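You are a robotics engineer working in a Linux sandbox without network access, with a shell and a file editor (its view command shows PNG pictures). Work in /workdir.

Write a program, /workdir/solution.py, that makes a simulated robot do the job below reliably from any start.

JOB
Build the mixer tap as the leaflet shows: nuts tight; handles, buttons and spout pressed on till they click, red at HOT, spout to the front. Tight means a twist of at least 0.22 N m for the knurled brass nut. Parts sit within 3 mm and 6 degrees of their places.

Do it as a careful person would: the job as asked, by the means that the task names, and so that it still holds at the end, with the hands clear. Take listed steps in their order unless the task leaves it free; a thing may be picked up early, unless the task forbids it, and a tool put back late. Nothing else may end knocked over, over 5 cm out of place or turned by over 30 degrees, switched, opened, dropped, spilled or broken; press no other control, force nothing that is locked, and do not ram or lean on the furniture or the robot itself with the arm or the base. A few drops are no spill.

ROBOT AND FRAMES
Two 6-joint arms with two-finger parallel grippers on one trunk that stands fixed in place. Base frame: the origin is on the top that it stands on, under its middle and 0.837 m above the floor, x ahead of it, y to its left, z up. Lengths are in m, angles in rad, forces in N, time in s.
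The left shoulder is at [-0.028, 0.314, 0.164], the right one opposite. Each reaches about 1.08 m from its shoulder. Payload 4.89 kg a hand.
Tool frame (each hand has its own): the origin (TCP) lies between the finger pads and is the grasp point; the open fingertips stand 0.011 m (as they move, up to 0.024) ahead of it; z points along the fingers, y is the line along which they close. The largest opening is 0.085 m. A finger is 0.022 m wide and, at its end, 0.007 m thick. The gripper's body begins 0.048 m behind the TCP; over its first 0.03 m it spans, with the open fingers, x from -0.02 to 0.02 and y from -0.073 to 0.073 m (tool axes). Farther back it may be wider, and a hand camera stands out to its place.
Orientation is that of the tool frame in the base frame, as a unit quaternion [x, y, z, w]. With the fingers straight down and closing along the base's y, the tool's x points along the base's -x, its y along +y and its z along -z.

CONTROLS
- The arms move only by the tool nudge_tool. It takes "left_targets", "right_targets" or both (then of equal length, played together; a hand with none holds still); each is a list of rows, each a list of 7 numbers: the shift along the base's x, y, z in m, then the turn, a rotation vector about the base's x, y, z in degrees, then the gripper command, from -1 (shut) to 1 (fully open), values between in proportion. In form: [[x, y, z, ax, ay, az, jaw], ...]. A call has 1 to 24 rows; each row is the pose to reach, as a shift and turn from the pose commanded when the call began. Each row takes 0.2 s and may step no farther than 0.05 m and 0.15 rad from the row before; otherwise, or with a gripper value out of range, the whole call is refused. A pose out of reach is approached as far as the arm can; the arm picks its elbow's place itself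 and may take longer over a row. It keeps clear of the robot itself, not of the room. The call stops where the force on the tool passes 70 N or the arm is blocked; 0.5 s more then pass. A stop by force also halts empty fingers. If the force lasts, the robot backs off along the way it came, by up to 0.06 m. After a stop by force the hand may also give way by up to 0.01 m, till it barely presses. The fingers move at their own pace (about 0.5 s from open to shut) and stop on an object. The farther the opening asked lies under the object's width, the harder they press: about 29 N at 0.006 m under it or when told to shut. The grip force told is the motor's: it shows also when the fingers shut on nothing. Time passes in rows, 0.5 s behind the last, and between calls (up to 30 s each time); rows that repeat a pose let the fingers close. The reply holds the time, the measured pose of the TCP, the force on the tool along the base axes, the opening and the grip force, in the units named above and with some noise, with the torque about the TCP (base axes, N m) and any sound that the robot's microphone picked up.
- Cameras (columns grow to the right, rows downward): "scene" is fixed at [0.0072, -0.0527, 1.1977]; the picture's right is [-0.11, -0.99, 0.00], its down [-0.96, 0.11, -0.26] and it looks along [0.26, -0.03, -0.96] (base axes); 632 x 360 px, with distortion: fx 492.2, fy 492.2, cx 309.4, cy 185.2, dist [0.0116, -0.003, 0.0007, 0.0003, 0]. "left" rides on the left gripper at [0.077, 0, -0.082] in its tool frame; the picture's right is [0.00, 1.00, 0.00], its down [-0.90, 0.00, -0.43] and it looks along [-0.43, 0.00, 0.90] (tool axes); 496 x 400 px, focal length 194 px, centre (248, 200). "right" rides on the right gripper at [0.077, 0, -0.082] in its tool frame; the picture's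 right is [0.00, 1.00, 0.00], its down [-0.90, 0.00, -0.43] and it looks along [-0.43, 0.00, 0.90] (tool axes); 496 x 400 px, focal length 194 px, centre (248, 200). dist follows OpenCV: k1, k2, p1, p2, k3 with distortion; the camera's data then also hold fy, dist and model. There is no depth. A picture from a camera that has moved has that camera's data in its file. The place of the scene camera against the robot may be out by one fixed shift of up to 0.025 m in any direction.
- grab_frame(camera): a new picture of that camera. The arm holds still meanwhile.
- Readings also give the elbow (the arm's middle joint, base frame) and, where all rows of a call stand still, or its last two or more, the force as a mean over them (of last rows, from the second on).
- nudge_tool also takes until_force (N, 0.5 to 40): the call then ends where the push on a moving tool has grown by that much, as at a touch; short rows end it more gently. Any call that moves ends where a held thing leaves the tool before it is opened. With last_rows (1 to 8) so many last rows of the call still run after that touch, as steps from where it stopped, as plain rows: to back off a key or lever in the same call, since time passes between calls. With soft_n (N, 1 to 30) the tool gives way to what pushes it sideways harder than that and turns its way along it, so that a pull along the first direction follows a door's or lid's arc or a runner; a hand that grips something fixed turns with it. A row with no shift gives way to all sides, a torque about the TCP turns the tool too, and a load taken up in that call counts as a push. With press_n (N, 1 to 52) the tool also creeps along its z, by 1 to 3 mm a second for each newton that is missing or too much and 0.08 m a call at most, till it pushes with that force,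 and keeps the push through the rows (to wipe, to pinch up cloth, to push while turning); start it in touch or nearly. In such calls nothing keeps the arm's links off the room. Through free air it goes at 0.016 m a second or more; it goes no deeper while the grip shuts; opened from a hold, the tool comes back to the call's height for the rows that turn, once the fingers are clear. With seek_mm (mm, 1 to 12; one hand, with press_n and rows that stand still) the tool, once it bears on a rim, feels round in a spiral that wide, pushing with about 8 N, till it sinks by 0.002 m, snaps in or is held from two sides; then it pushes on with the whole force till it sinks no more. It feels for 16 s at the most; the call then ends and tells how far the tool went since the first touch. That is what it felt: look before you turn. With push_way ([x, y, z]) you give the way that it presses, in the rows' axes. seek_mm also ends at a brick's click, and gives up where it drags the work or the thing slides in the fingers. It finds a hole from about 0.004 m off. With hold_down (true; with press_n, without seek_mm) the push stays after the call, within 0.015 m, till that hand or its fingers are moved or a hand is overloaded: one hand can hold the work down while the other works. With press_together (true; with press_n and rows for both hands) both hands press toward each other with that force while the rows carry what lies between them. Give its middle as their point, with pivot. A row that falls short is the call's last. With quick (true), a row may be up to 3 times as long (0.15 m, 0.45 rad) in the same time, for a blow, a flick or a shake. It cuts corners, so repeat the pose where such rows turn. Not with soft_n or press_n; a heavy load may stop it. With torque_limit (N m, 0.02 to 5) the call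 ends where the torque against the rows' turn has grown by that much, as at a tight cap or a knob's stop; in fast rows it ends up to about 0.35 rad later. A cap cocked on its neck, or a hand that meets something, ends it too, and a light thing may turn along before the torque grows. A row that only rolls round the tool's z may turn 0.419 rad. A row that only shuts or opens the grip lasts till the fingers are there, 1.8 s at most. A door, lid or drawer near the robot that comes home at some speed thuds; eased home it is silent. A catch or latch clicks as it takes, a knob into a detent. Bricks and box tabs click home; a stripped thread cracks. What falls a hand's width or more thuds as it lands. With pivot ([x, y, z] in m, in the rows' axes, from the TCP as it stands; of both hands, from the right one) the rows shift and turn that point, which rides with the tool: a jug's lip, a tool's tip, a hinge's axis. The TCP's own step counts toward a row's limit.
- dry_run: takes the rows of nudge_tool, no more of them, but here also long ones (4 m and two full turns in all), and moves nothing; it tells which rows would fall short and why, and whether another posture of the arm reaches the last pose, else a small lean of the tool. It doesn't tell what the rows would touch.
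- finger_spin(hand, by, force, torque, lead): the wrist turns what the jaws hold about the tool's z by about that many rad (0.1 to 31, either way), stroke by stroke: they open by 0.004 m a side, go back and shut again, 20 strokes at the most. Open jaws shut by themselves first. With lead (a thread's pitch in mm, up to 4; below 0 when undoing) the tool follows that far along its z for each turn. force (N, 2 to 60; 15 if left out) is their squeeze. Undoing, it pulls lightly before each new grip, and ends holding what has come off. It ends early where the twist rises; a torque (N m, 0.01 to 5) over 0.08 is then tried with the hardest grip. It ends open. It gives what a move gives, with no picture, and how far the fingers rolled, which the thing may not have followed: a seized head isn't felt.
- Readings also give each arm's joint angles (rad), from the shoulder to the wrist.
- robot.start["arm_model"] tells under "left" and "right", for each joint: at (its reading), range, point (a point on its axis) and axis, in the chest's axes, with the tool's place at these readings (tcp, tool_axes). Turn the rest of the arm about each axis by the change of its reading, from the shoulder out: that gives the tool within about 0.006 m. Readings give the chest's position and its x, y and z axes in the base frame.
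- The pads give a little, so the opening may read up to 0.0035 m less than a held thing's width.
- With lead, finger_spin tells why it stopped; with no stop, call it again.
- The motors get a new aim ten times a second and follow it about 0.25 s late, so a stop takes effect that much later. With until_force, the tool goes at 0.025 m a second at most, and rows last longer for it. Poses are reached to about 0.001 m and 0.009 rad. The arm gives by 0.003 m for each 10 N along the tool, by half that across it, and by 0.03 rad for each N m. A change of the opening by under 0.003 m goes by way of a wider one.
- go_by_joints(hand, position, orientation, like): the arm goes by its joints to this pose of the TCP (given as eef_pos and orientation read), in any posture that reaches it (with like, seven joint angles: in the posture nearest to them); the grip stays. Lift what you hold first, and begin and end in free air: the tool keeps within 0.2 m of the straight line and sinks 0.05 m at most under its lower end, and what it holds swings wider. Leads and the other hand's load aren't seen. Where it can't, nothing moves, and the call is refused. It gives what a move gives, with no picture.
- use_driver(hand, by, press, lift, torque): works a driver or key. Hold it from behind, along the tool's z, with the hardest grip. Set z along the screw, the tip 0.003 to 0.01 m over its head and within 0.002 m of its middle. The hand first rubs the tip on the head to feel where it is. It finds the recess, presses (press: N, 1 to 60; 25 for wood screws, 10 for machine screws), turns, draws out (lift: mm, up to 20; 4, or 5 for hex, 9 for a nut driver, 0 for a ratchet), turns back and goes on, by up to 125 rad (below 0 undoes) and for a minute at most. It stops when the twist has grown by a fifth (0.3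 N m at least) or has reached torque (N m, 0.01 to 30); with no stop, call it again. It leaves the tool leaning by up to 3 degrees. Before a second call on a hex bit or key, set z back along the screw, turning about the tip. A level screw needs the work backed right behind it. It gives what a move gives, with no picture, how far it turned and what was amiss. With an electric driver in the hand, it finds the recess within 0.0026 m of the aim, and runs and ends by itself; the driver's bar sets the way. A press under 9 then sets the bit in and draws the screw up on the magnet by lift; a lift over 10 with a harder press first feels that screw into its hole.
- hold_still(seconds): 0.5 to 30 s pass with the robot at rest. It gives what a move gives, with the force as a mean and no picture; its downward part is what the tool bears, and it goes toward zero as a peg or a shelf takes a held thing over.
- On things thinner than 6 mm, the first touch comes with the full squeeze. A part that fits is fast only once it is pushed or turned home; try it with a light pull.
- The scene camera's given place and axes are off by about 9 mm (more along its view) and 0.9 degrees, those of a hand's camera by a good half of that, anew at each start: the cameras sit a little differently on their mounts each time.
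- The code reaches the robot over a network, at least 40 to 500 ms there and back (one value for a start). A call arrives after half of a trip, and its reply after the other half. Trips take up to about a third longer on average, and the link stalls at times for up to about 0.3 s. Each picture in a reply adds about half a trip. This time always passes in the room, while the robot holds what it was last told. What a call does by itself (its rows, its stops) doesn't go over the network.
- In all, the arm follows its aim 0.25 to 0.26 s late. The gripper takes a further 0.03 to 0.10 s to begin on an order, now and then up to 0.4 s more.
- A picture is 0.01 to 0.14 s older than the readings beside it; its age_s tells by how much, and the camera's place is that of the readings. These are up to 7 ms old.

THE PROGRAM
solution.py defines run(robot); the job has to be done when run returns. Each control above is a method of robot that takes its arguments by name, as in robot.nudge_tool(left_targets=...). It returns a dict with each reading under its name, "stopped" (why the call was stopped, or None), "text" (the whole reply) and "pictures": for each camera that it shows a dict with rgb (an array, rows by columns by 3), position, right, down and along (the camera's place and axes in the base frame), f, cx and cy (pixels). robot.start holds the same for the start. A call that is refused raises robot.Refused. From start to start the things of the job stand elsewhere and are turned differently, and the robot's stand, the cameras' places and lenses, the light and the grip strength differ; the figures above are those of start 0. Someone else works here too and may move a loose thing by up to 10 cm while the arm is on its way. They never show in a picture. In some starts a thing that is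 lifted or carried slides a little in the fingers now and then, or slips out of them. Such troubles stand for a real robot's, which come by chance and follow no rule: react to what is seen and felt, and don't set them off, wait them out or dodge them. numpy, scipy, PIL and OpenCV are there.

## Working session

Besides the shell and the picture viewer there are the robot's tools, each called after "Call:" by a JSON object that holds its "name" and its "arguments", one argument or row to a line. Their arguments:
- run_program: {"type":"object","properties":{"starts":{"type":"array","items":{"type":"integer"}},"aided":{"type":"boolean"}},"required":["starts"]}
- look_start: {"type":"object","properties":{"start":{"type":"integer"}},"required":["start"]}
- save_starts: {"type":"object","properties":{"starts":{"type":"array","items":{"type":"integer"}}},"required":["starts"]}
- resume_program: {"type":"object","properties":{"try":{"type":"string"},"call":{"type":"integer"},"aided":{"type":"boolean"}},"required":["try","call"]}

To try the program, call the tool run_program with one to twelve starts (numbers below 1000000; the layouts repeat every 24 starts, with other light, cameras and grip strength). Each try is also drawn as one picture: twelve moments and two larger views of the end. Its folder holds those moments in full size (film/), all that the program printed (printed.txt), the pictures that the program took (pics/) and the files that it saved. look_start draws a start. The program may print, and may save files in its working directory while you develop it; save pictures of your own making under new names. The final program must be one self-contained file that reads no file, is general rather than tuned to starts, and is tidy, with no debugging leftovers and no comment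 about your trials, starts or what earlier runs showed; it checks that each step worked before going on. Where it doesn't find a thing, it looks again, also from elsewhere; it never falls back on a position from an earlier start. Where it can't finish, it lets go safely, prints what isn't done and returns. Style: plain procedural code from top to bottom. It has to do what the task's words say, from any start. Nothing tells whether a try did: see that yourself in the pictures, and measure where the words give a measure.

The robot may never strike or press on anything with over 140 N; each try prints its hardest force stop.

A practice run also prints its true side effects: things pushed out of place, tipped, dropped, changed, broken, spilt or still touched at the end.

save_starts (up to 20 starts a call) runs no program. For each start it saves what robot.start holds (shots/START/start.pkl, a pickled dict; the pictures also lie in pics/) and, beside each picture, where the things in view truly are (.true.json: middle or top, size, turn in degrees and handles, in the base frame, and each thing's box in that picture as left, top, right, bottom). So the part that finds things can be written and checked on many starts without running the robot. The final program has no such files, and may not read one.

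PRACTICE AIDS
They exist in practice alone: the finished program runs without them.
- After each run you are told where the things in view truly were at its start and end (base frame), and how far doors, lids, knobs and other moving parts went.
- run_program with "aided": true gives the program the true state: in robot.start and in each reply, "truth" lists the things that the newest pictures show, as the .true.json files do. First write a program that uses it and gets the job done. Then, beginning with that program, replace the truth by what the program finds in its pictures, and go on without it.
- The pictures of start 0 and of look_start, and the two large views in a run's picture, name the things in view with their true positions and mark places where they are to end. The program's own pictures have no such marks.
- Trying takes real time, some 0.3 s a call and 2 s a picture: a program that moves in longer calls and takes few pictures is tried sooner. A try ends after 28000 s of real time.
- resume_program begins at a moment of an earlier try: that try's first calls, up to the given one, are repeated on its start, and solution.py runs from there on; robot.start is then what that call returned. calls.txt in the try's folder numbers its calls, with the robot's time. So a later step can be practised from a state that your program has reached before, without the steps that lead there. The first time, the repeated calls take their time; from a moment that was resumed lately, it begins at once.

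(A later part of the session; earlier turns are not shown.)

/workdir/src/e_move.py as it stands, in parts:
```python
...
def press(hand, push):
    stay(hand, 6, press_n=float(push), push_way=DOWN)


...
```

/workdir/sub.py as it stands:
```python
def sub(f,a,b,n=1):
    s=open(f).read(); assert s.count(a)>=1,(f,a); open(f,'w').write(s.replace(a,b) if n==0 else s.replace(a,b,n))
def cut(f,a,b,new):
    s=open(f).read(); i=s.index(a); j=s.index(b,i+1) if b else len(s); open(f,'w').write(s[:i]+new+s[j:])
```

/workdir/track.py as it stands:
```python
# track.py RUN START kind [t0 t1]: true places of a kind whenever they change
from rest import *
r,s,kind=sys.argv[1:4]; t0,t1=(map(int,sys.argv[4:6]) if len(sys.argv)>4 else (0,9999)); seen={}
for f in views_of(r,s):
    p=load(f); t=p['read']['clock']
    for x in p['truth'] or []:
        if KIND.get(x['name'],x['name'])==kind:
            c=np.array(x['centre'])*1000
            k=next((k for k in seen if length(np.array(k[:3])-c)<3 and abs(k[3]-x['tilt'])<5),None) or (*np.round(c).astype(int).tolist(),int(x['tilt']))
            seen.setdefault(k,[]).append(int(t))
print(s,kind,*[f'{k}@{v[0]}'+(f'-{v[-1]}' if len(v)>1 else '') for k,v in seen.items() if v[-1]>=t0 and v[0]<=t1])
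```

```bash
cd /workdir; cat src/d_room.py src/e_move.py
```

```text
# ---------------------------------------------------------------- room to move

# Space that the arms keep out of, as low and high corners: wall, wall cupboards, the sink's side and its tap, the counter's end.
KEEP_OUT = np.array([[(0.68, -2, -1), (2, 2, 2)], [(0.36, -2, 0.64), (2, 2, 2)], [(0, 0.6, -1), (2, 2, 2)],
                     [(0.48, 0.2, -1), (2, 0.5, 0.4)], [(-0.15, -2, -1), (2, -0.77, 0.26)], [(-0.15, -2, -1), (0.06, -0.6, 0.14)]])
LEAFLET_LEAN, LEAFLET_LENGTH, LEAFLET_WIDTH = 36 * DEG, 0.328, 0.42
TRAVEL_FLOOR, CARRY_FLOOR, TRAVEL_GAP = 0.062, 0.008, 0.018


def things():
    return [now.tray] * bool(now.tray) + now.tap + now.loose


def travel_floor():
    """The height that a hand travels over: above the small parts, but low with a load; and above any part whose place is not known."""
    return max([CARRY_FLOOR if now.load else TRAVEL_FLOOR] + [SHAPES[kind].height + 0.025 for kind in RESTS if missing(kind)])


def leaflet_block(foot, width):
    return foot, turn(EY * LEAFLET_LEAN), np.array([-0.004, -width / 2, 0]), np.array([0.2, width / 2, LEAFLET_LENGTH])


def room_gap(points):
    """Distances from points to the room's fittings and the leaflet."""
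    foot, axes, low, high = now.leaflet
    return np.minimum(gap_to_boxes(points, KEEP_OUT[:, 0], KEEP_OUT[:, 1]).min(-1),
                      gap_to_boxes((points - foot) @ axes, low[None], high[None])[..., 0])


def ground_gap(points, parts):
    """Distances from points to the counter and the slabs on it. Height is well known, so it counts threefold."""
    stretch = np.array([1, 1, 3])
    gaps = [3 * points[..., 2]]
    for part in parts:
        if part.shape.slab is not None:
            high = part.shape.slab[None] * stretch
            gaps.append(gap_to_boxes((points - part.origin) @ part.axes * stretch, -high, high)[..., 0])
    return np.min(gaps, 0)


def carried(tcp, tool, points):
    return tcp[:, None] + np.einsum("nij,mj->nmi", tool, points)


def balls_near(parts, places, reach):
    balls = balls_of(parts)
    return balls[((balls[:, :3] > places.min(0) - reach) & (balls[:, :3] < places.max(0) + reach)).all(1)]


def scene_gaps(hand, joints, width, parts):
    """How near the hand and the arm come to these things and the room: a row for each way to meet them, a column for each posture."""
    chain, tool = arm_chain(hand, joints)
    tcp, outer = chain[:, -1], ARM_BALLS[:, 0] > 0
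    corners, arm, radii = carried(tcp, tool, hand_corners(width)), arm_balls(chain)[:, outer], ARM_BALLS[outer, 2]
    return [hand_gap(tcp, tool, width, balls_near(parts, tcp, 0.17)), ground_gap(corners, parts).min(1),
            room_gap(corners[:, ::2]).min(1), (np.minimum(room_gap(arm), arm[..., 2] - 0.015) - radii).min(1),
            ball_gap(arm[:, -14:], radii[-14:] + 0.005, balls_of(parts)[::9])]


def travel_gaps(hand, joints):
    """As scene_gaps, with further rows for the robot itself, for the load and, last, for the travel floor."""
    width = max(now.jaw[hand], width_of(hand))
    tcp, tool = tool_pose(hand, joints)
    to_robot, lowest = robot_gap(hand, joints, width, joints_of(other(hand))), carried(tcp, tool, hand_corners(width))[..., 2].min(1)
    gaps = scene_gaps(hand, joints, width, things()) + [np.where(to_robot > -0.004, 1, to_robot)]
    if now.load:
        balls = balls_of([now.load])
        balls = balls[::1 + len(balls) // 45]
        load = carried(tcp, tool, balls[:, :3])
        gaps += [ball_gap(load, balls[:, 3], balls_near(things(), tcp, 0.17)), (room_gap(load) - balls[:, 3]).min(1),
                 ball_gap(load, balls[:, 3], trunk_balls())]
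        lowest = np.minimum(lowest, load[..., 2].min(1))
    return np.minimum(gaps + [lowest - travel_floor()], TRAVEL_GAP)


# ---------------------------------------------------------------- moving

PARKED = {"left": joints_for("left", np.array([0.27, 0.33, 0.28]), pointing(-90 * DEG)),
          "right": np.array([-2.9, 0.1, 1.5, 1.6, np.pi / 2, 0])}
GIVE = 0.0003  # how far the arm yields to a newton along the tool
DOWN = [0, 0, -1]


def call(name, **arguments):
    try:
        reply = getattr(now.robot, name)(**arguments)
    except now.robot.Refused as refusal:
        raise Trouble(f"the robot refused a move: {refusal}")
    if "left_eef_pos" in reply:
        now.reading = reply
    for sound in re.findall("snap|click|pop", str(reply.get("heard"))):
        now.clicked = sound != "pop"
    return reply


def pose_of(hand):
    return np.array(now.reading[hand + "_eef_pos"]), Rotation.from_quat(now.reading[hand + "_orientation"]).as_matrix()


def joints_of(hand):
    return np.delete(now.reading[hand + "_joint angles"], 2)


def width_of(hand):
    return float(np.clip(now.reading[hand + "_grip_width"], 0, FULL_OPENING))


def held_part(hand):
    tcp, tool = pose_of(hand)
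    return shifted(now.load, tcp, tool)


def rows_for(hand, path):
    start, axes = now.aim[hand]
    jaw = now.jaw[hand] / FULL_OPENING * 2 - 1
    return {hand + "_targets": [np.concatenate([tcp - start, turn_between(axes, tool) / DEG, [jaw]]).tolist() for tcp, tool in path]}


def force_on(hand):
    return np.array(now.reading[hand + "_wrist_force"])


def toward(start, end, share):
    return start[0] + (end[0] - start[0]) * share, turn(turn_between(start[1], end[1]) * share) @ start[1]


def aim_after(hand, path, arrived, options):
    """The pose that the robot now aims at. It isn't told, so in free air the reckoning is drawn toward the readings."""
    (tcp, tool), force = pose_of(hand), force_on(hand)
    if "press_n" in options:
        return level(path[-1][0]) + (tcp - GIVE * force) * UP, path[-1][1]
    if arrived:
        share = 0.35 if length(tcp - path[-1][0]) < 0.0018 else 0.7
        return toward(path[-1], (tcp, tool), share * (length(force) < 2.5 and "torque_limit" not in options))
    if "until_force" in options:
        way = path[-1][0] - now.aim[hand][0]
        return toward(now.aim[hand], path[-1], dot(tcp - now.aim[hand][0], way) / (dot(way, way) + 1e-12))
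    return tcp, tool


def is_at(hand, pose):
    tcp, tool = pose_of(hand)
    return length(tcp - pose[0]) < 0.006 and length(turn_between(tool, pose[1])) < 0.06


def check_grip(hand, reply):
    """Raises Trouble where the load is gone, or where the fingers have closed on a thinner part of it, by which it hangs."""
    tcp, tool = pose_of(hand)
    if width_of(hand) < 0.004 or "left the tool" in str(reply["stopped"]):
        now.load, now.lost_at = None, level(tcp)
        raise Trouble("a part slipped out of the fingers")
    if width_of(hand) < now.plan.least_width:
        now.load, now.plan.least_width, now.plan.to_seat = shifted(now.load, -tool[2] * 0.7 * now.load.shape.height), 0, False
        raise Trouble("a part has slid in the fingers")


def play(hand, path, **options):
    """Takes the tool through these poses. Tells whether it came to the last one."""
    while path:
        near = list(itertools.takewhile(lambda pose: length(turn_between(now.aim[hand][1], pose[1])) < 2.15, path[:24]))
        reply = call("nudge_tool", **rows_for(hand, near), **options)
        if not (options or reply["stopped"] or is_at(hand, near[-1])):
            call("hold_still", seconds=1.0)
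        arrived = not reply["stopped"] and is_at(hand, near[-1])
        now.aim[hand] = aim_after(hand, near, arrived, options)
        if now.load:
            check_grip(hand, reply)
        if not arrived:
            return False
        path = path[len(near):]
    return True


def straight(hand, tcp, tool=None, step=0.04, **options):
    start = now.aim[hand]
    end = tcp, start[1] if tool is None else tool
    count = max(1, int(np.ceil(max(length(tcp - start[0]) / step, length(turn_between(start[1], end[1])) / 0.12))))
    return play(hand, [toward(start, end, k / count) for k in range(1, count + 1)], **options)


def stay(hand, rows=1, **options):
    return play(hand, [now.aim[hand]] * rows, **options)


def press(hand, push):
    stay(hand, 6, press_n=float(push), push_way=DOWN)


def ease_off(hand):
    """Shifts the aim till the hand bears on nothing."""
    straight(hand, now.aim[hand][0] + GIVE * force_on(hand) * [0.5, 0.5, 1])


def set_jaw(hand, width):
    now.jaw[hand] = min(width, FULL_OPENING)
    stay(hand, 2)


def between(hand, stops, step, turn_step):
    """Postures from stop to stop, evenly by the joints, with the tool going no more than a step each time."""
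    postures = [stops[0]]
    for start, end in zip(stops, stops[1:]):
        tcp, tool = tool_pose(hand, np.linspace(start, end, 9))
        turns = Rotation.from_matrix(tool[1:] @ tool[:-1].transpose(0, 2, 1)).magnitude()
        count = int(np.ceil(8 * max(length(np.diff(tcp, axis=0)).max() / step, turns.max() / turn_step) - 0.02))
        postures += list(np.linspace(start, end, count + 1)[1:])
    return np.array(postures)


def lowest_clear(hand, tcp, tool):
    """The lowest place, at or over this one, from which the hand can travel; else the one with the most room."""
    places = tcp + np.arange(0, 0.24, 0.008)[:, None] * UP
    postures = joints_for(hand, places, np.broadcast_to(tool, (len(places), 3, 3)))
    postures = postures[np.cumsum(np.isnan(postures[:, 0])) == 0]
    if not len(postures):
        return tcp
    gaps = travel_gaps(hand, postures)
    return places[(gaps.min(0) - (gaps[:-1] < 0).any(0)).argmax()]


def at_height(hand, joints, height):
    tcp, tool = tool_pose(hand, joints)
    moved = joints_for(hand, level(tcp) + max(height, tcp[2]) * UP, tool)
    return joints if np.isnan(moved[0]) else moved


def low_ways(hand, start, goal, needed):
    """Ways from the start to the goal that rise only where something asks for it, the lowest first."""
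    tcps, tools = tool_pose(hand, between(hand, [start, goal], 0.024, 0.11))
    bow, ways = np.sin(np.linspace(0, np.pi, len(tcps)))[:, None] * unit(np.cross(UP, tcps[-1] - tcps[0])), []
    for bulge in (0, 0.05, -0.05):
        places, low = level(tcps) + bulge * bow + tcps[[0, -1], 2].min() * UP, np.ones(len(tcps), bool)
        while low.any() and places[:, 2].max() < 0.4:
            postures = joints_for(hand, places[low], tools[low])
            low[low] = np.isnan(postures[:, 0]) | (travel_gaps(hand, np.nan_to_num(postures)) < needed + 0.002).any(0)
            places[low, 2] += 0.01
        places[:, 2] = (places[:, 2] - np.maximum(cdist(level(places), level(places)) - 0.03, 0)).max(1)
        postures = joints_for(hand, places, tools)
        if not low.any() and (abs(np.diff(postures, axis=0)) < 0.6).all():
            ways.append((places[:, 2].mean() + 0.1 * abs(bulge), [start, *postures, goal]))
    return [stops for _, stops in sorted(ways, key=lambda way: way[0])]


def high_ways(hand, start, goal):
    """Ways from the start to the goal: straight ones from low to high, then by turns roundabout ones and ones with the arm drawn in."""
    least, chance = min(tool_pose(hand, joints)[0][2] for joints in (start, goal)), np.random.default_rng(0)
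    for attempt in range(160):
        roundabout = attempt > 10
        height = chance.uniform(least, 0.34) if roundabout else least + 0.025 * attempt
        ends = np.array([at_height(hand, joints, height) for joints in (start, goal)])
        if roundabout and attempt % 2:
            middles, shoulder = ends + chance.uniform(0, 0.4, (2, 1)) * (ends[::-1] - ends), chance.uniform(-0.7, 0.1)
            middles[:, 1:5] = shoulder, np.pi / 2 - shoulder, np.pi / 2, np.pi / 2
        else:
            aside = roundabout * chance.normal(0, [0.2, 0.15, 0.2, 0.2, 0.1, 0.6])
            middles = [at_height(hand, np.clip(ends.mean(0) + aside, JOINT_LOW + 0.01, JOINT_HIGH - 0.01), height)]
        yield [start, ends[0], *middles, ends[1], goal]


def route(hand, start, goal):
    """Postures to pass on a clear way from the start to the goal. A load is carried low, so that it would not fall far."""
    needed = travel_gaps(hand, np.array([start, goal])).min(1, keepdims=True) - 0.003
    for stops in itertools.chain(low_ways(hand, start, goal, needed) if now.load else [], high_ways(hand, start, goal)):
        if all((travel_gaps(hand, between(hand, stops, step, step * 9)) >= needed).all() for step in (0.05, 0.013)):
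            return stops
    raise Trouble(f"there is no clear way for the {hand} arm")


def lift_clear(hand):
    tcp, tool = now.aim[hand]
    top = lowest_clear(hand, tcp, tool)
    if top[2] > tcp[2]:
        straight(hand, top, step=0.025)


def travel(hand, goal):
    lift_clear(hand)
    start = joints_for(hand, *now.aim[hand])
    stops = route(hand, joints_of(hand) if np.isnan(start[0]) else start, goal)
    if not play(hand, list(zip(*tool_pose(hand, between(hand, stops, 0.036 if now.load else 0.044, 0.12)[1:])))):
        raise Trouble(f"the {hand} arm was held up on its way")


def go(hand, tcp, tool):
    """Takes the hand to this pose, or as near over it as it can travel."""
    if now.busy != hand:
        park(other(hand))
        now.busy = hand
    top = lowest_clear(hand, tcp, tool)
    goal = joints_for(hand, top, tool)
    if np.isnan(goal[0]) or travel_gaps(hand, goal[None])[:-1].min() < 0:
        raise Trouble(f"the {hand} arm does not get there")
    travel(hand, goal)


def home_in(hand, tcp, tool):
    """Aims at a pose close by again and again, till the hand rests in it as nearly as the arm's play allows."""
    for _ in range(4):
        play(hand, [(tcp, tool)] * 2)
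        if length((pose_of(hand)[0] - tcp) * [1, 1, 0.4]) < 0.0005:
            return


def come_down(hand, tcp, tool):
    """Lowers the hand to this pose, feeling for things in the way."""
    for above in (0.009, 0):
        if not straight(hand, tcp + above * UP, tool, step=0.004, until_force=5):
            raise Trouble("something is in the way of the hand")
    home_in(hand, tcp, tool)


def park(hand):
    goal = PARKED[hand].copy()
    if hand == "right":
        goal[5] = np.clip(joints_of(hand)[5], -2.5, 2.5)
    if abs(joints_of(hand) - goal).max() > 0.1:
        travel(hand, goal)
```

```bash
cd /workdir; cat devtail.py; cat build.sh; ls runs | tail -20; cat raw.sh hs2.py
```

```text
# ---- development only
import pickle, time as _time
np.set_printoptions(precision=4, suppress=True, linewidth=200)
_D = dict(n=0, score=0, calls=0, t0=_time.time())
def log(*a):
    with open('log.txt', 'a') as f: print('[%d %.0fs]' % (_D['calls'], now.reading['clock']), *a, file=f)
_call = call; _LIMIT = 2400; _INJECT = False
_T = Trouble
class Trouble(Exception):
    def __init__(s, *a): Exception.__init__(s, *a); log('TROUBLE', *a)
def call(name, **kw):
    if now.reading['clock'] > _LIMIT: raise SystemError('time is up')
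    r = _call(name, **kw); _D['calls'] += 1; _D['last'] = r
    h = kw.get('hand') or kw.get('camera') or ('left' if 'left_targets' in kw else 'right')
    if name == 'grab_frame' or kw.get('seconds') == 0.5: return r
    opt = {k: v for k, v in kw.items() if not k.endswith('_targets')}
    extra = {k: str(v)[:260] for k, v in r.items() if not k.startswith(('left_', 'right_', 'chest', 'head ', 'left joints', 'right joints')) and k not in ('text', 'clock', 'truth', 'pictures') and v is not None}
    extra = {k: v for k, v in extra.items() if not k.startswith('stopped in')}
    if 'stopped' in extra: extra['stopped'] = extra['stopped'].replace("the force on the tool changed by as much as was asked; the commanded pose now lies on the row's line, as far along as the tool got", 'touch')
    if 'reach' in r['text'] or name == 'dry_run': extra['text'] = ' | '.join(l for l in r['text'].split('\n') if 'reach' in l)[:300]
    R = now.reading
    log('   .', name[:5], h, len(kw.get(h + '_targets', [])), opt or '', np.round(np.array(R[h + '_eef_pos']) * 1000, 1), 'F', R[h + '_wrist_force'], 'w', R[h + '_grip_width'], ('foot %s' % _mm(held_part(h).origin - min((level(p.origin) for p in now.tap[1:4]), key=lambda o: length(o - held_part(h).origin))) if now.load and ('until_force' in kw or 'press_n' in kw) else ''), 'T %.2f' % R[h + '_torque'][2] if _D.get('tight') else '', extra or '')
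    return r
_take_view = take_view
def take_view(hand):
    v = _take_view(hand); r = _D['last']; _D['n'] += 1
    d = dict(r['pictures'][hand]); d['truth'] = r.get('truth'); d['read'] = {k: x for k, x in now.reading.items() if k not in ('pictures', 'truth')}
    d['mount'] = now.mount.get(hand); d['robot'] = v.robot; d['held'] = [(p.kind, p.origin, p.axes) for p in v.held]
    d['tint'] = dict(now.tint); d['leaflet'] = now.leaflet; d['ntap'] = len(now.tap); d['mounts'] = dict(now.mount)
    d['things'] = [(p.kind, p.origin, p.axes) for p in things()]
    v.name = f"s{_D['n']:03d}_{hand}"; v.truth = d['truth']
    pickle.dump(d, open(v.name + '.pkl', 'wb')); log('   view', v.name)
    return v
_KIND={'orange seal':'seal','valve cartridge':'cartridge','bell cover':'cover','riser pipe':'riser','coil spring':'spring','black collar':'collar','knurled brass nut':'nut','cross handle':'handle','swan neck':'spout','mixer body':'plate'}
def _mm(v): return np.round(np.array(v) / MM, 1)
def _truth(p, views=None):
    T = [t for t in (sum((v.truth or [] for v in views), []) if views else _D.get('truth')) or [] if _KIND.get(t['name'], t['name']) == p.kind]
    if not T: return ''
    t = min(T, key=lambda t: length(middle_of(p) - t['centre']))
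    return 'TRUTH-est %s tilt %s yaw %s' % (_mm(t['centre'] - middle_of(p)), t['tilt'], t['yaw'])
def _wrap(name, before=None, after=None):
    f = globals()[name]
    def g(*a, **k):
        m = before(*a, **k) if before else None
        r = f(*a, **k)
        if after: after(r, m, *a, **k)
        return r
    globals()[name] = g
_wrap('check_seated', after=lambda r, m, k, s: log('PLACED', k, _truth(fitted(k, s))))
_wrap('shows_seated', after=lambda r, m, v, k, s: log('shows_seated', r, k, len(v), 'score %.2f' % _D['score'], 'dz %.1f' % ((_D['fit'][0].origin[2] - fitted(k, s).origin[2]) / MM), 'col %.2f' % _D.get('col', 0)))
_wrap('press_home', before=lambda h, o: log('press_home'))
_wrap('press_from_above', before=lambda h, p: log('FINGERTIPS', p.kind))
_wrap('twist_on', after=lambda r, m, h, a: log('   twist %.2f' % r))
_wrap('set_down', before=lambda h, t, o: log('SET DOWN', now.load.kind, _mm(t)))
_wrap('take_view', after=lambda r, m, h: _D.update(truth=r.truth))
_wrap('fit_part', before=lambda k, s: log('=====', k, s))
_wrap('tighten', before=lambda s: (_D.update(tight=1), log('===== tighten', s)), after=lambda r, m, s: _D.update(tight=0))
_wrap('views_round', before=lambda p: log('LOOK ROUND', _mm(p)))
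_wrap('survey', before=lambda *a: log('SURVEY'), after=lambda r, m, *a: log('surveyed'))
def _brief(p): return (p.kind, *np.round(middle_of(p) / MM).astype(int).tolist(), int(tilt_of(p.axes) / DEG))
_wrap('find_parts', after=lambda r, m, v, k, c, w: len(now.loose) + len(now.tap) > 21 - c and log('found', len(v), [('%.2f' % s, *_brief(p), _truth(p, v)) for s, p in r[:3]]))
_wrap('take_stock', after=lambda r, m, v, b, p=None: log('stock', [_brief(p) for p in now.loose + now.tap[:1]], 'missing', [k for k in RESTS if missing(k)]) or p is not None and now.loose and log('nearest', *[(_brief(q), _truth(q, v)) for q in [min(now.loose, key=lambda q: length(level(middle_of(q) - p)))]]))
_wrap('take', before=lambda p: log('plan', p.part.kind, p.hand, 'lean %.0f' % (p.grip[0] / DEG), _mm(p.grip[1:]), 'open %.0f' % (p.opening / MM), 'tilt %.0f' % (tilt_of(p.part.axes) / DEG), _mm(p.part.origin), 'world %.0f' % (np.arcsin(-p.tool[2, 0]) / DEG), '%.0f' % (np.arcsin(-p.last_tool[2, 0]) / DEG), 'seat' if p.to_seat else ('RELAY', _mm(p.last_tcp))), after=lambda r, m, p: log('load', _mm(now.load.origin), now.load.axes[:, 2], 'w %.1f' % (width_of(p.hand) / MM)))
_wrap('perched', after=lambda r, m, v, k, s: log('PERCHED', r and (_brief(r), _truth(r, v))))
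_wrap('put_aside', before=lambda h: log('PUT ASIDE'))
_wrap('refit_tray', before=lambda v: now.tray, after=lambda r, m, v: (not r or m is not now.tray) and log('TRAY', r, _mm(now.tray.origin - m.origin)))
_wrap('fit', after=lambda r, m, *a, **k: _D.update(score=r[1], fit=r[0]))
_wrap('colour_match', after=lambda r, m, v, p: _D.update(col=r) or len(v) == 1 and log('  colour %.2f score %.2f' % (r, _D['score']), p.kind))
_wrap('look_closer', after=lambda r, m, h, p: log('closer', _mm(r.origin - p.part.origin), _truth(r)))
_wrap('refit_load', before=lambda v: now.load, after=lambda r, m, v: log('refit_load', r, _mm(now.load.origin - m.origin), 'turn', np.round(turn_between(m.axes, now.load.axes) / DEG, 1), _truth(v.held[0])))
_wrap('refit_tap', before=lambda v: now.tap[0], after=lambda r, m, v: log('refit_tap %.2f' % _D['score'], _mm(now.tap[0].origin - m.origin), '%.2f' % (turn_between(m.axes, now.tap[0].axes)[2] / DEG)))
_wrap('guide_at', after=lambda r, m, v, s: log('guide %.2f' % _D['score'], r.kind, 'top-socket', _mm(level(r.origin + r.axes[:, 2] * r.shape.height - now.tap[s].origin)), _truth(r), 'sealshows %s' % seal_shows([v], now.tap[s]) if r.kind == 'socket' and not fitted('nut', s) else ''))
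_wrap('lower_onto', after=lambda r, m, h, t, g, s: log('seated foot', _mm(held_part(h).origin - level(now.tap[s].origin)), 'clicked', now.clicked))
_wrap('plan_turning', after=lambda r, m, n: log('turning', r[0], 'lean %.0f' % (np.arcsin(-r[2][0][2, 0]) / DEG), len(r[1]) * 10 - 10))
_look_again = look_again
def _guard(name):
    f = globals()[name]
    def g(*a):
        import traceback
        try: return f(*a)
        except (ArithmeticError, LookupError, ValueError, cv2.error): log('Error CAUGHT', traceback.format_exc()); raise
    globals()[name] = g
for _n in ('do_step', 'free_hand', 'look_for_lost', 'survey'): _guard(_n)
_wrap('drag', before=lambda p: log('DRAG', _brief(p.part), _mm(p.shift)))
_ODDS = {'seal': .05, 'cartridge': .2, 'riser': .3, 'nut': .08, 'cover': .15, 'handle': .22, 'red button': .25, 'blue button': .2, 'spring': .4, 'collar': .3, 'spout': .5}
_play = play
def play(hand, path, **o):
    if now.load and _D.get('inject') and not o and len(path) > 6 and now.plan.to_seat:
        _D['inject'] = False; k = int(_D['rng'].integers(1, min(len(path) - 2, 16)))
        rows = rows_for(hand, path[:k + 2])
        for row in rows[hand + '_targets'][k:]: row[6] = (width_of(hand) + 0.012) / 0.085 * 2 - 1
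        log('INJECT', now.load.kind, _mm(path[k][0] + path[k][1] @ now.load.origin)); call('nudge_tool', **rows); now.aim[hand] = path[k + 1]
        path = [path[k + 1]] * 2
    return _play(hand, path, **o)
def _arm(k, s):
    if 'rng' not in _D: _D['rng'] = np.random.default_rng(int(abs(now.mount['left']).sum() * 1e4))
    if _D.get('armed') != (k, s): _D['armed'] = (k, s); _D['inject'] = _INJECT and _D['rng'].random() < _ODDS[k]
_wrap('fit_part', before=_arm)
_run = run
def run(robot):
    import traceback
    try: _run(robot); log('END')
    except Exception: log(traceback.format_exc()); print('CRASH')
#!/bin/bash
# ./build.sh [dev]
cat src/[a-z]_*.py > solution.py
if [ "$1" = dev ]; then cat devtail.py >> solution.py; fi
python3 -m py_compile solution.py && wc -l solution.py
037_start347
037_start351
037_start354
037_start355
037_start356
037_start357
037_start358
037_start359
038_start481
038_start485
038_start486
038_start487
038_start488
038_start489
038_start490
038_start492
038_start493
038_start494
038_start496
038_start497
#!/bin/bash
awk -v a=$3 -v b=$4 '{t=$2; sub(/s\]/,"",t); t+=0} t>=a && t<=b {$1=""; print}' runs/$1_start$2/log.txt | grep -v 'stock\| view \|refit_tap' | sed -e "s/{'until_force': /{u/; s/{'stopped': 'stopped in row \([0-9]*\) ([a-z]* hand): touch'}/TOUCH\1/; s/ \. nudge//; s/  */ /g; s/, 'push_way': \[0, 0, -1\]//; s/'press_n': /p/; s/\[ /[/g; s/{'heard': '\([^']*\)'}/\1/; s/ right/ R/; s/ left/ L/; s/, / /g; s/^ //" | cut -c1-${5:-150}
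import sys,re,glob
for r in sys.argv[1:]:
  for d in sorted(glob.glob(f'runs/{r}_start*')):
    try: L=open(d+'/log.txt').read().split('\n')
    except: continue
    on=False; out=''; plan=''
    for l in L:
        if '=====' in l:
            if on and out and 's' in out: print(d[5:].replace('_start',' '),st,plan,out[:120])
            on='handle' in l; st=l.split()[-1]; out=''
        if not on: continue
        if ' plan ' in l and 'seat' in l: m=re.search(r'plan handle (\w)\w+ lean (\S+) \[(.*?)\]',l); plan=f'{m[1]} {m[2]} {m[3].split()}' if m else ''
        m=re.search(r'\] refit_load .*yaw (\S+)',l)
        if m: plan=plan.split(' yaw')[0]+' yaw '+m[1]
        if 'heard' in l:
            F=re.search(r'F \[(.*?)\]',l)[1].split(','); h=re.search(r"'heard': '(.*?)'",l)[1]
            out+=' %s(%.0f,%.0f,%.0f)'%(''.join(w[0] for w in re.findall(r'snap|pop|click|thud',h)),*map(float,F))
```

```bash
cd /workdir; python3 hs2.py 038; ./raw.sh 038 494 1380 1445 190
```

```text
038 481 1 r 7 ['0.', '0.'] yaw -15.0  s(-1,4,7) p(-0,-0,-1) s(-0,-2,12) p(0,-0,0)
038 481 1 r 0 ['0.', '0.'] yaw -15.0  s(0,-0,1) p(-0,0,-2) s(-2,3,-2) p(-0,-1,1) s(-0,-2,12) p(0,-0,0)
038 481 1 r 0 ['0.', '0.'] yaw -15.0  s(-0,2,-3) p(1,-0,-0) s(0,0,12) p(0,0,-0)
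038 481 1 r 0 ['0.', '0.'] yaw -15.0  s(-2,3,10) p(-0,-0,0) s(-0,-1,13) p(0,-1,0)
038 481 1 r 0 ['0.', '0.'] yaw -15.0  s(-2,3,6) p(-0,0,-1) s(0,-3,14) p(-0,0,0)
038 481 1 r 0 ['0.', '0.'] yaw -15.0  s(-1,0,8) p(1,0,-0) s(-0,-0,12) p(-1,0,0)
038 481 1 r 0 ['0.', '0.'] yaw -15.0  s(-1,-1,4) p(0,-1,-1) s(-1,2,-2)
038 481 3 l 0 ['0.', '0.'] yaw -105.0  s(-1,-4,8)
038 485 1 l 0 ['0.', '0.'] yaw 91.0  s(-6,4,8)
038 485 3 r 7 ['0.', '0.'] yaw 90.0  s(-0,4,15)
038 486 1 l 7 ['0.', '0.'] yaw -68.0  s(1,2,14) p(1,-1,-0) s(-3,0,13) p(0,0,0)
038 486 1 l 0 ['0.', '0.'] yaw -68.0  s(0,-0,-0) p(0,0,-0) s(-1,3,10) p(-0,-0,0) s(-2,2,13) p(0,-0,1)
038 486 1 l 0 ['0.', '0.'] yaw -68.0  s(-4,0,14) p(1,-1,1) s(-2,3,13) p(0,-0,-0)
038 486 1 l 0 ['0.', '0.'] yaw -68.0  s(0,-1,-3) p(-0,-1,0) s(-0,1,2) p(1,-0,-0)
038 486 1 l 0 ['0.', '0.'] yaw -68.0  s(-2,2,11) p(1,1,-0) s(-2,4,13) p(1,0,0)
038 486 1 l 0 ['0.', '0.'] yaw -68.0  s(1,0,2) p(1,-0,-1) s(-7,8,9) p(1,1,-0) s(-2,3,12) p(-0,-0,0)
038 486 1 l 0 ['0.', '0.'] yaw -68.0  s(0,0,1) p(0,0,-1) s(-4,0,10) p(0,-0,0) s(0,1,13) p(0,-0,0)
038 486 1 l 0 ['0.', '0.'] yaw -68.0  s(-3,-0,9) p(0,0,-1) s(0,-0,3)
038 486 3 r 0 ['0.', '0.'] yaw -68.0  s(2,0,0)
038 489 1 l 7 ['0.', '0.'] yaw -93.0  s(1,-2,0)
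038 489 3 r 7 ['0.', '0.'] yaw -4.0  s(-2,2,-2) p(0,-0,-0) s(0,-0,1) p(-0,0,-1)
038 489 3 r 0 ['0.', '0.'] yaw -4.0  s(-1,-2,8) p(-0,-0,0) s(-2,-2,13) p(-1,-0,0)
038 489 3 r 0 ['0.', '0.'] yaw -4.0  s(-2,1,-2) p(-0,-0,0) s(-3,-2,13) p(-1,0,-1)
038 489 3 r 0 ['0.', '0.'] yaw -4.0  s(-1,-1,3) p(0,-0,-1) s(-2,-2,13) p(0,0,-0) s(-2,-2,12) p(1,0,0)
038 489 3 r 0 ['0.', '0.'] yaw -4.0  s(-0,4,7) p(-0,1,-1) s(-0,-1,2) p(-0,-0,0)
038 489 3 r 0 ['0.', '0.'] yaw -4.0  s(-1,0,0) p(-0,0,-1) s(2,-1,-5)
038 490 1 r 7 ['0.', '0.'] yaw 2.0  s(-4,0,6)
038 490 3 r 7 ['0.', '0.'] yaw 2.0  s(1,-4,13)
038 492 1 l 7 ['0.', '0.'] yaw -121.0  s(-4,-2,11)
038 492 3 r 7 ['0.', '0.'] yaw -31.0  s(-2,1,6)
038 493 1 r 7 ['0.', '0.'] yaw 34.0  s(-9,-1,15)
038 493 3 r 7 ['0.', '0.'] yaw -56.0  s(6,0,13)
038 494 1 r 7 ['0.', '0.'] yaw -4.0  s(-7,1,9)
038 494 3 r 7 ['0.', '0.'] yaw -4.0  s(2,1,2)
038 496 1 r 7 ['0.', '0.'] yaw 9.0  s(3,-4,10)
038 496 3 r 0 ['0.', '0.'] yaw 9.0  s(0,-0,1)
038 497 1 r 7 ['0.', '0.'] yaw -12.0  s(-2,2,-1)
038 497 3 r 7 ['0.', '0.'] yaw -12.0  s(-2,-1,12) p(1,0,-1) s(-4,-2,13) p(-1,0,1)
038 497 3 r 0 ['0.', '0.'] yaw -12.0  s(1,4,2) p(0,-0,-1) s(3,-2,-3) p(0,1,-1) s(-4,-1,13) p(-1,-0,0)
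038 497 3 r 0 ['0.', '0.'] yaw -12.0  s(-3,-5,11) p(-0,-1,0) s(-2,1,12) p(0,-0,0)
038 497 3 r 0 ['0.', '0.'] yaw -12.0  s(1,-2,2) p(0,0,-0) s(-3,-2,13) p(-0,-1,-0)
038 497 3 r 0 ['0.', '0.'] yaw -12.0  s(-2,-7,13) p(0,-0,-1) s(-2,1,12) p(1,1,-1)
038 497 3 r 0 ['0.', '0.'] yaw -12.0  s(0,0,1)
1381s] R 22 [336. -753.5 306.7] F [0.2 0.6 0.3] w 0.0303 {'hardest press of base trunk or arm so far': '90 N' 'stops so far': '1'}
1384s] R 11 [439.7 -483.4 158.6] F [0.9 0.8 -0.1] w 0.0303 {'hardest press of base trunk or arm so far': '90 N' 'stops so far': '1'}
1385s] colour 0.58 score 0.70 spout
1385s] closer [0.6 0.6 0. ]
1386s] R 1 [442.3 -483.2 157.6] F [-0.8 -0.2 -0.4] w 0.0303 {'hardest press of base trunk or arm so far': '90 N' 'stops so far': '1'}
1390s] R 16 {u5} [442.9 -483.2 94. ] F [0.5 0.1 0.2] w 0.0303 {'hardest press of base trunk or arm so far': '90 N' 'stops so far': '1'}
1391s] R 3 {u5} [443.9 -483.5 85.3] F [-0.4 0.6 -1.3] w 0.0303 {'hardest press of base trunk or arm so far': '90 N' 'stops so far': '1'}
1392s] R 2 [444. -482.4 85.3] F [-0.3 -1.0 -0.4] w 0.0303 {'hardest press of base trunk or arm so far': '90 N' 'stops so far': '1'}
1393s] R 2 [443.1 -482.2 85.4] F [-0.3 0.7 -0.8] w 0.0303 {'hardest press of base trunk or arm so far': '90 N' 'stops so far': '1'}
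1395s] R 2 [442.9 -483.1 85.5] F [-0.7 0.2 0.2] w 0.0159 {'hardest press of base trunk or arm so far': '90 N' 'stops so far': '1'}
1396s] R 5 [442.3 -482.2 105.9] F [-0.3 -0.7 -0.7] w 0.0159 {'hardest press of base trunk or arm so far': '90 N' 'stops so far': '1'}
1396s] load [0.8 0. 75.5] [-0.0028 0. -1. ] w 15.9
1397s] R 1 [441.8 -481.1 130. ] F [0.5 -0.5 -2.8] w 0.0159 {'hardest press of base trunk or arm so far': '90 N' 'stops so far': '1'}
1403s] R 19 [433.6 -302.7 129.3] F [0.8 -0.3 -1.7] w 0.0159 {'hardest press of base trunk or arm so far': '90 N' 'stops so far': '1'}
1408s] R 19 [332.9 -145.9 250.3] F [0.0 -0.2 -0.5] w 0.0159 {'hardest press of base trunk or arm so far': '90 N' 'stops so far': '1'}
1409s] R 6 [297.3 -118.1 245.4] F [0.9 0.6 -0.8] w 0.0159 {'hardest press of base trunk or arm so far': '90 N' 'stops so far': '1'}
1410s] refit_load True [-38.6 0. -5. ] turn [0. -41.8 0. ]
1410s] guide 0.77 riser top-socket [0.9 -0.8 0. ] TRUTH-est [-0.6 0.1 0. ] tilt 0 yaw -45.0
1414s] R 8 [308.4 -119.1 251.3] F [-0.3 0.3 -1.2] w 0.0159 {'hardest press of base trunk or arm so far': '90 N' 'stops so far': '1'}
1416s] R 3 {u5} [308.7 -118.7 239.4] F [0.3 -0.5 -1.0] w 0.0159 foot [1.3 -0.5 161.6] {'hardest press of base trunk or arm so far': '90 N' 'stops so far': '1'}
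1417s] R 3 {u5} [307.9 -119.2 231.7] F [-0.4 -0.1 -0.9] w 0.0159 foot [0.5 -1. 153.9] {'hardest press of base trunk or arm so far': '90 N' 'stops so far': '1'}
1418s] R 2 [307.9 -119.2 231.5] F [0.3 0.0 -0.5] w 0.0159 {'hardest press of base trunk or arm so far': '90 N' 'stops so far': '1'}
1419s] R 2 [308.4 -119.1 230.7] F [0.4 0.4 -1.2] w 0.0159 {'hardest press of base trunk or arm so far': '90 N' 'stops so far': '1'}
1424s] R 20 {u3.5} [308.5 -118.9 206.5] F [1.0 -0.4 -1.4] w 0.0159 foot [0.8 -0.6 128.7] {'hardest press of base trunk or arm so far': '90 N' 'stops so far': '1'}
1425s] R 6 {p12.0} [309.9 -118.8 186.8] F [4.9 1.5 9.2] w 0.0159 foot [3.7 -0.1 109.3] {'hardest press of base trunk or arm so far': '90 N' 'stops so far': '1'}
1425s] seated foot [3.7 -0.1 109.3] clicked False
1425s] press_home
1427s] R 6 {p14.0} [309.7 -118.7 186.4] F [6.9 0.2 12.1] w 0.0159 foot [4. -0.2 109.1] {'hardest press of base trunk or arm so far': '90 N' 'stops so far': '1'}
1429s] R 6 {p21.0} [310. -118. 181.7] F [7.6 2.0 17.4] w 0.0159 foot [4.6 0.8 104.4] {'hardest press of base trunk or arm so far': '90 N' 'stops so far': '1'}
1431s] R 2 [308.2 -119.7 175.7] F [0.8 0.1 -0.4] w 0.0248 {'hardest press of base trunk or arm so far': '90 N' 'stops so far': '1'}
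1432s] R 2 [308.2 -119.7 175.8] F [0.3 0.6 -0.6] w 0.0248 {'hardest press of base trunk or arm so far': '90 N' 'stops so far': '1'}
1433s] R 5 [307.6 -120.2 287.4] F [-0.3 -0.1 0.9] w 0.0248 {'hardest press of base trunk or arm so far': '90 N' 'stops so far': '1'}
1433s] TROUBLE the spout does not click on
1433s] ===== spout 2
1433s] plan spout R lean 0 [0. 0.] open 30 tilt 0 [326.2 -119.5 134. ] world -0 -0 seat
1436s] R 8 [326.3 -118.9 282.4] F [0.1 -0.1 -0.5] w 0.03 {'hardest press of base trunk or arm so far': '90 N' 'stops so far': '1'}
1437s] TROUBLE the spout is not where it was
1437s] LOOK ROUND [269.5 -117.1 195.5]
1438s] R 2 [309.3 -119.4 275. ] F [0.0 0.7 -1.2] w 0.03 {'hardest press of base trunk or arm so far': '90 N' 'stops so far': '1'}
1444s] R 18 [294.2 -99.3 275.5] F [-0.7 0.0 -0.3] w 0.03 {'hardest press of base trunk or arm so far': '90 N' 'stops so far': '1'}
```

```bash
cd /workdir; python3 - <<'E'
from sub import *
sub('raw.sh',"| sed -e \"s/{'until","| sed -e \"s/[{,] *'hardest press[^}]*}//; s/{'until")
E
grep -c hardest runs/038_*/log.txt; for s in 494 493; do grep -m1 -B12 -A8 hardest runs/038_start$s/log.txt | cut -c1-330; done; python3 track.py 038 494 spout 1380 1460; cat rest.py
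```

```text
runs/038_start481/log.txt:0
runs/038_start485/log.txt:0
runs/038_start486/log.txt:0
runs/038_start487/log.txt:0
runs/038_start488/log.txt:0
runs/038_start489/log.txt:0
runs/038_start490/log.txt:0
runs/038_start492/log.txt:0
runs/038_start493/log.txt:0
runs/038_start494/log.txt:812
runs/038_start496/log.txt:0
runs/038_start497/log.txt:0
[65 142s]    . nudge right 14  [ 523.  -322.1  150.9] F [0.0, -0.5, -0.6] w 0.0852   
[67 143s]    view s020_right
[68 147s]    . nudge right 14  [ 470.1 -345.9  149.2] F [-0.4, 0.9, -0.3] w 0.0852   
[70 148s]    view s021_right
[70 148s] found 4 [('1.52', 'cartridge', 487, -548, 26, 7, 'TRUTH-est [ 0.8 -0.1  1.4] tilt 7 yaw -134.0'), ('0.97', 'cartridge', 513, -478, 26, 0, 'TRUTH-est [-25.  -70.1   0.7] tilt 7 yaw -134.0'), ('0.79', 'cartridge', 511, -363, 26, 0, 'TRUTH-est [-22.4 105.3  -0.3] tilt 0 yaw -90.0')]
[70 148s] stock [('seal', 247, -335, 22, 0), ('seal', 247, -395, 22, 0), ('seal', 248, -455, 22, 0), ('red button', 248, -516, 24, 0), ('blue button', 248, -576, 24, 0), ('nut', 186, -529, 8, 0), ('nut', 518, -487, 8, 0), ('cartridge', 489, -258, 26, 0), ('collar', 231, -269, 5, 0), ('spout', 442, -534, 71, 0), ('handle', 377, -
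[70 148s] nearest (('nut', 511, -362, 8, 0), 'TRUTH-est [ 0.1 -0.1 -0.5] tilt 0 yaw 23.0')
[70 148s] surveyed
[70 148s] ===== seal 1
[70 148s] plan seal left lean 0 [0. 0.] open 32 tilt 0 [ 247.5 -335.2   19. ] world -0 -0 seat
[71 157s]    . nudge right 24  [  28.3 -922.2  304.8] F [-0.9, 0.6, 0.4] w 0.0852   
[72 160s]    . nudge right 13  [-428.6 -678.6  334.2] F [0.9, 0.3, -0.5] w 0.0852   
[73 163s]    . nudge left 24  [260.9 168.8 297.5] F [-0.3, 0.0, 0.1] w 0.0323   {'stopped': 'stopped in row 8 (left hand): the arm was blocked (forearm on something outside); the commanded pose is now the measured one', 'the left forearm leant on something, up to 128 N': '', 'hardest press of base, trunk or arm so far': '90 N', 
[73 163s] TROUBLE the left arm was held up on its way
[73 163s] ===== seal 1
[73 163s] plan seal left lean 0 [0. 0.] open 32 tilt 0 [ 247.5 -335.2   19. ] world -0 -0 seat
[74 168s]    . nudge left 16  [ 248.4 -336.   107.3] F [0.0, 0.6, 0.3] w 0.0323   {'the left forearm leant on something, up to 33 N': '', 'hardest press of base, trunk or arm so far': '90 N', 'stops so far': '1'}
[76 169s]    view s022_left
[76 169s]   colour 0.38 score 0.88 seal
[76 169s] closer [0.1 0.3 0. ] TRUTH-est [ 0.4 -0.   0. ] tilt 0 yaw -90.0
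[77 170s]    . nudge left 1  [ 248.  -335.1  107.4] F [0.0, 0.1, 0.8] w 0.0323   {'hardest press of base, trunk or arm so far': '90 N', 'stops so far': '1'}
494 spout
# restore(view file): the program's state as it was when that view was taken
from dev import *
def restore(f, nviews=1):
    d=os.path.dirname(f); fs=sorted(glob.glob(d+'/s[0-9]*.pkl')); k=fs.index(f)
    vs=[loadview(g) for g in fs[k-nviews+1:k+1]]; p=load(f)
    class R: start=vs[-1].read
    begin(R); T=vs[-1].things; now.tray=T[0]
    n=1+p['ntap'] if 'ntap' in p else 1+max(i for i,t in enumerate(T) if i>0 and (t.kind in('plate','socket') or t.origin[2]>0.04 and min(length(level(t.origin-s.origin)) for s in T[2:5])<0.004 and all(u.kind in('plate','socket') or u.origin[2]>0.04 for u in T[1:i])))
    now.tap,now.loose=T[1:n],T[n:]; now.busy=vs[-1].hand
    S=p if 'tint' in p else load(f"cache/state_{d.split('start')[1]}.pk")
    now.tint={h:np.array(t,np.float32) for h,t in S['tint'].items()}; now.leaflet=tuple(np.array(x) for x in S['leaflet'])
    now.mount[now.busy]=p['mount']; now.mount.update(p.get('mounts',{})); now.jaw={h:width_of(h) for h in HANDS}
    return vs
def views_of(run,start): return sorted(glob.glob(f'runs/{run}_start{start}/s[0-9]*.pkl'))
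def logof(run,start): return open(f'runs/{run}_start{start}/log.txt').read().split('\n')
def view_at(run,start,t):
    """file of the last view taken at or before clock t"""
    r=None
    for l in logof(run,start):
        m=re.match(r'\[\d+ (\d+)s\]    view (s\d+_\w+)',l)
        if m and int(m.group(1))<=t: r=m.group(2)
    return f'runs/{run}_start{start}/{r}.pkl'
KIND={'orange seal':'seal','valve cartridge':'cartridge','bell cover':'cover','riser pipe':'riser','coil spring':'spring','black collar':'collar','knurled brass nut':'nut','cross handle':'handle','swan neck':'spout','mixer body':'plate','blue parts board':'tray'}
def truths(vs,kind):
    T={}
    for v in vs:
        for t in v.truth or []:
            if KIND.get(t['name'],t['name'])==kind: T[tuple(np.round(t['centre'],2))]=([int(round(x*1000)) for x in t['centre']],t['tilt'],t['yaw'])
    return list(T.values())
def show(vs,centre,parts=(),half=50,size=260,text=''):
    return [zoom(v,centre,np.vstack([np.zeros((0,3))]+[outline(v,[p])[0] for p in parts]),half=half,size=size,text=text) for v in vs]
```

```bash
cd /workdir; ls runs/038_start494 | grep -v '^s[0-9]'; grep -n "leant\|blocked" runs/038_start*/log.txt | cut -c1-300; grep -n "held up" runs/038_start*/log.txt; sed -n '70,75p' runs/038_start494/calls.txt | cut -c1-400
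```

```text
calls.txt
film.png
log.txt
printed.txt
solution.py
runs/038_start494/log.txt:64:[73 163s]    . nudge left 24  [260.9 168.8 297.5] F [-0.3, 0.0, 0.1] w 0.0323   {'stopped': 'stopped in row 8 (left hand): the arm was blocked (forearm on something outside); the commanded pose is now the measured one', 'the left forearm leant on something, up to 128 N':
runs/038_start494/log.txt:68:[74 168s]    . nudge left 16  [ 248.4 -336.   107.3] F [0.0, 0.6, 0.3] w 0.0323   {'the left forearm leant on something, up to 33 N': '', 'hardest press of base, trunk or arm so far': '90 N', 'stops so far': '1'}
runs/038_start494/log.txt:1441:[1190 2390s]    . nudge left 24  [240.8  59.1 321.7] F [-0.2, 0.3, -0.7] w 0.0301   {'stopped': 'stopped in row 14 (left hand): the arm was blocked (forearm on something outside); the commanded pose is now the measured one', 'the left forearm leant on something, up to 
runs/038_start493/log.txt:842:[669 1454s] TROUBLE the left arm was held up on its way
runs/038_start493/log.txt:847:[671 1462s] TROUBLE the left arm was held up on its way
runs/038_start494/log.txt:65:[73 163s] TROUBLE the left arm was held up on its way
runs/038_start494/log.txt:1442:[1190 2390s] TROUBLE the left arm was held up on its way
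70 148.1 s grab_frame
71 156.6 s nudge_tool
72 160.0 s nudge_tool
73 163.0 s nudge_tool
74 167.9 s nudge_tool
75 169.0 s hold_still
```

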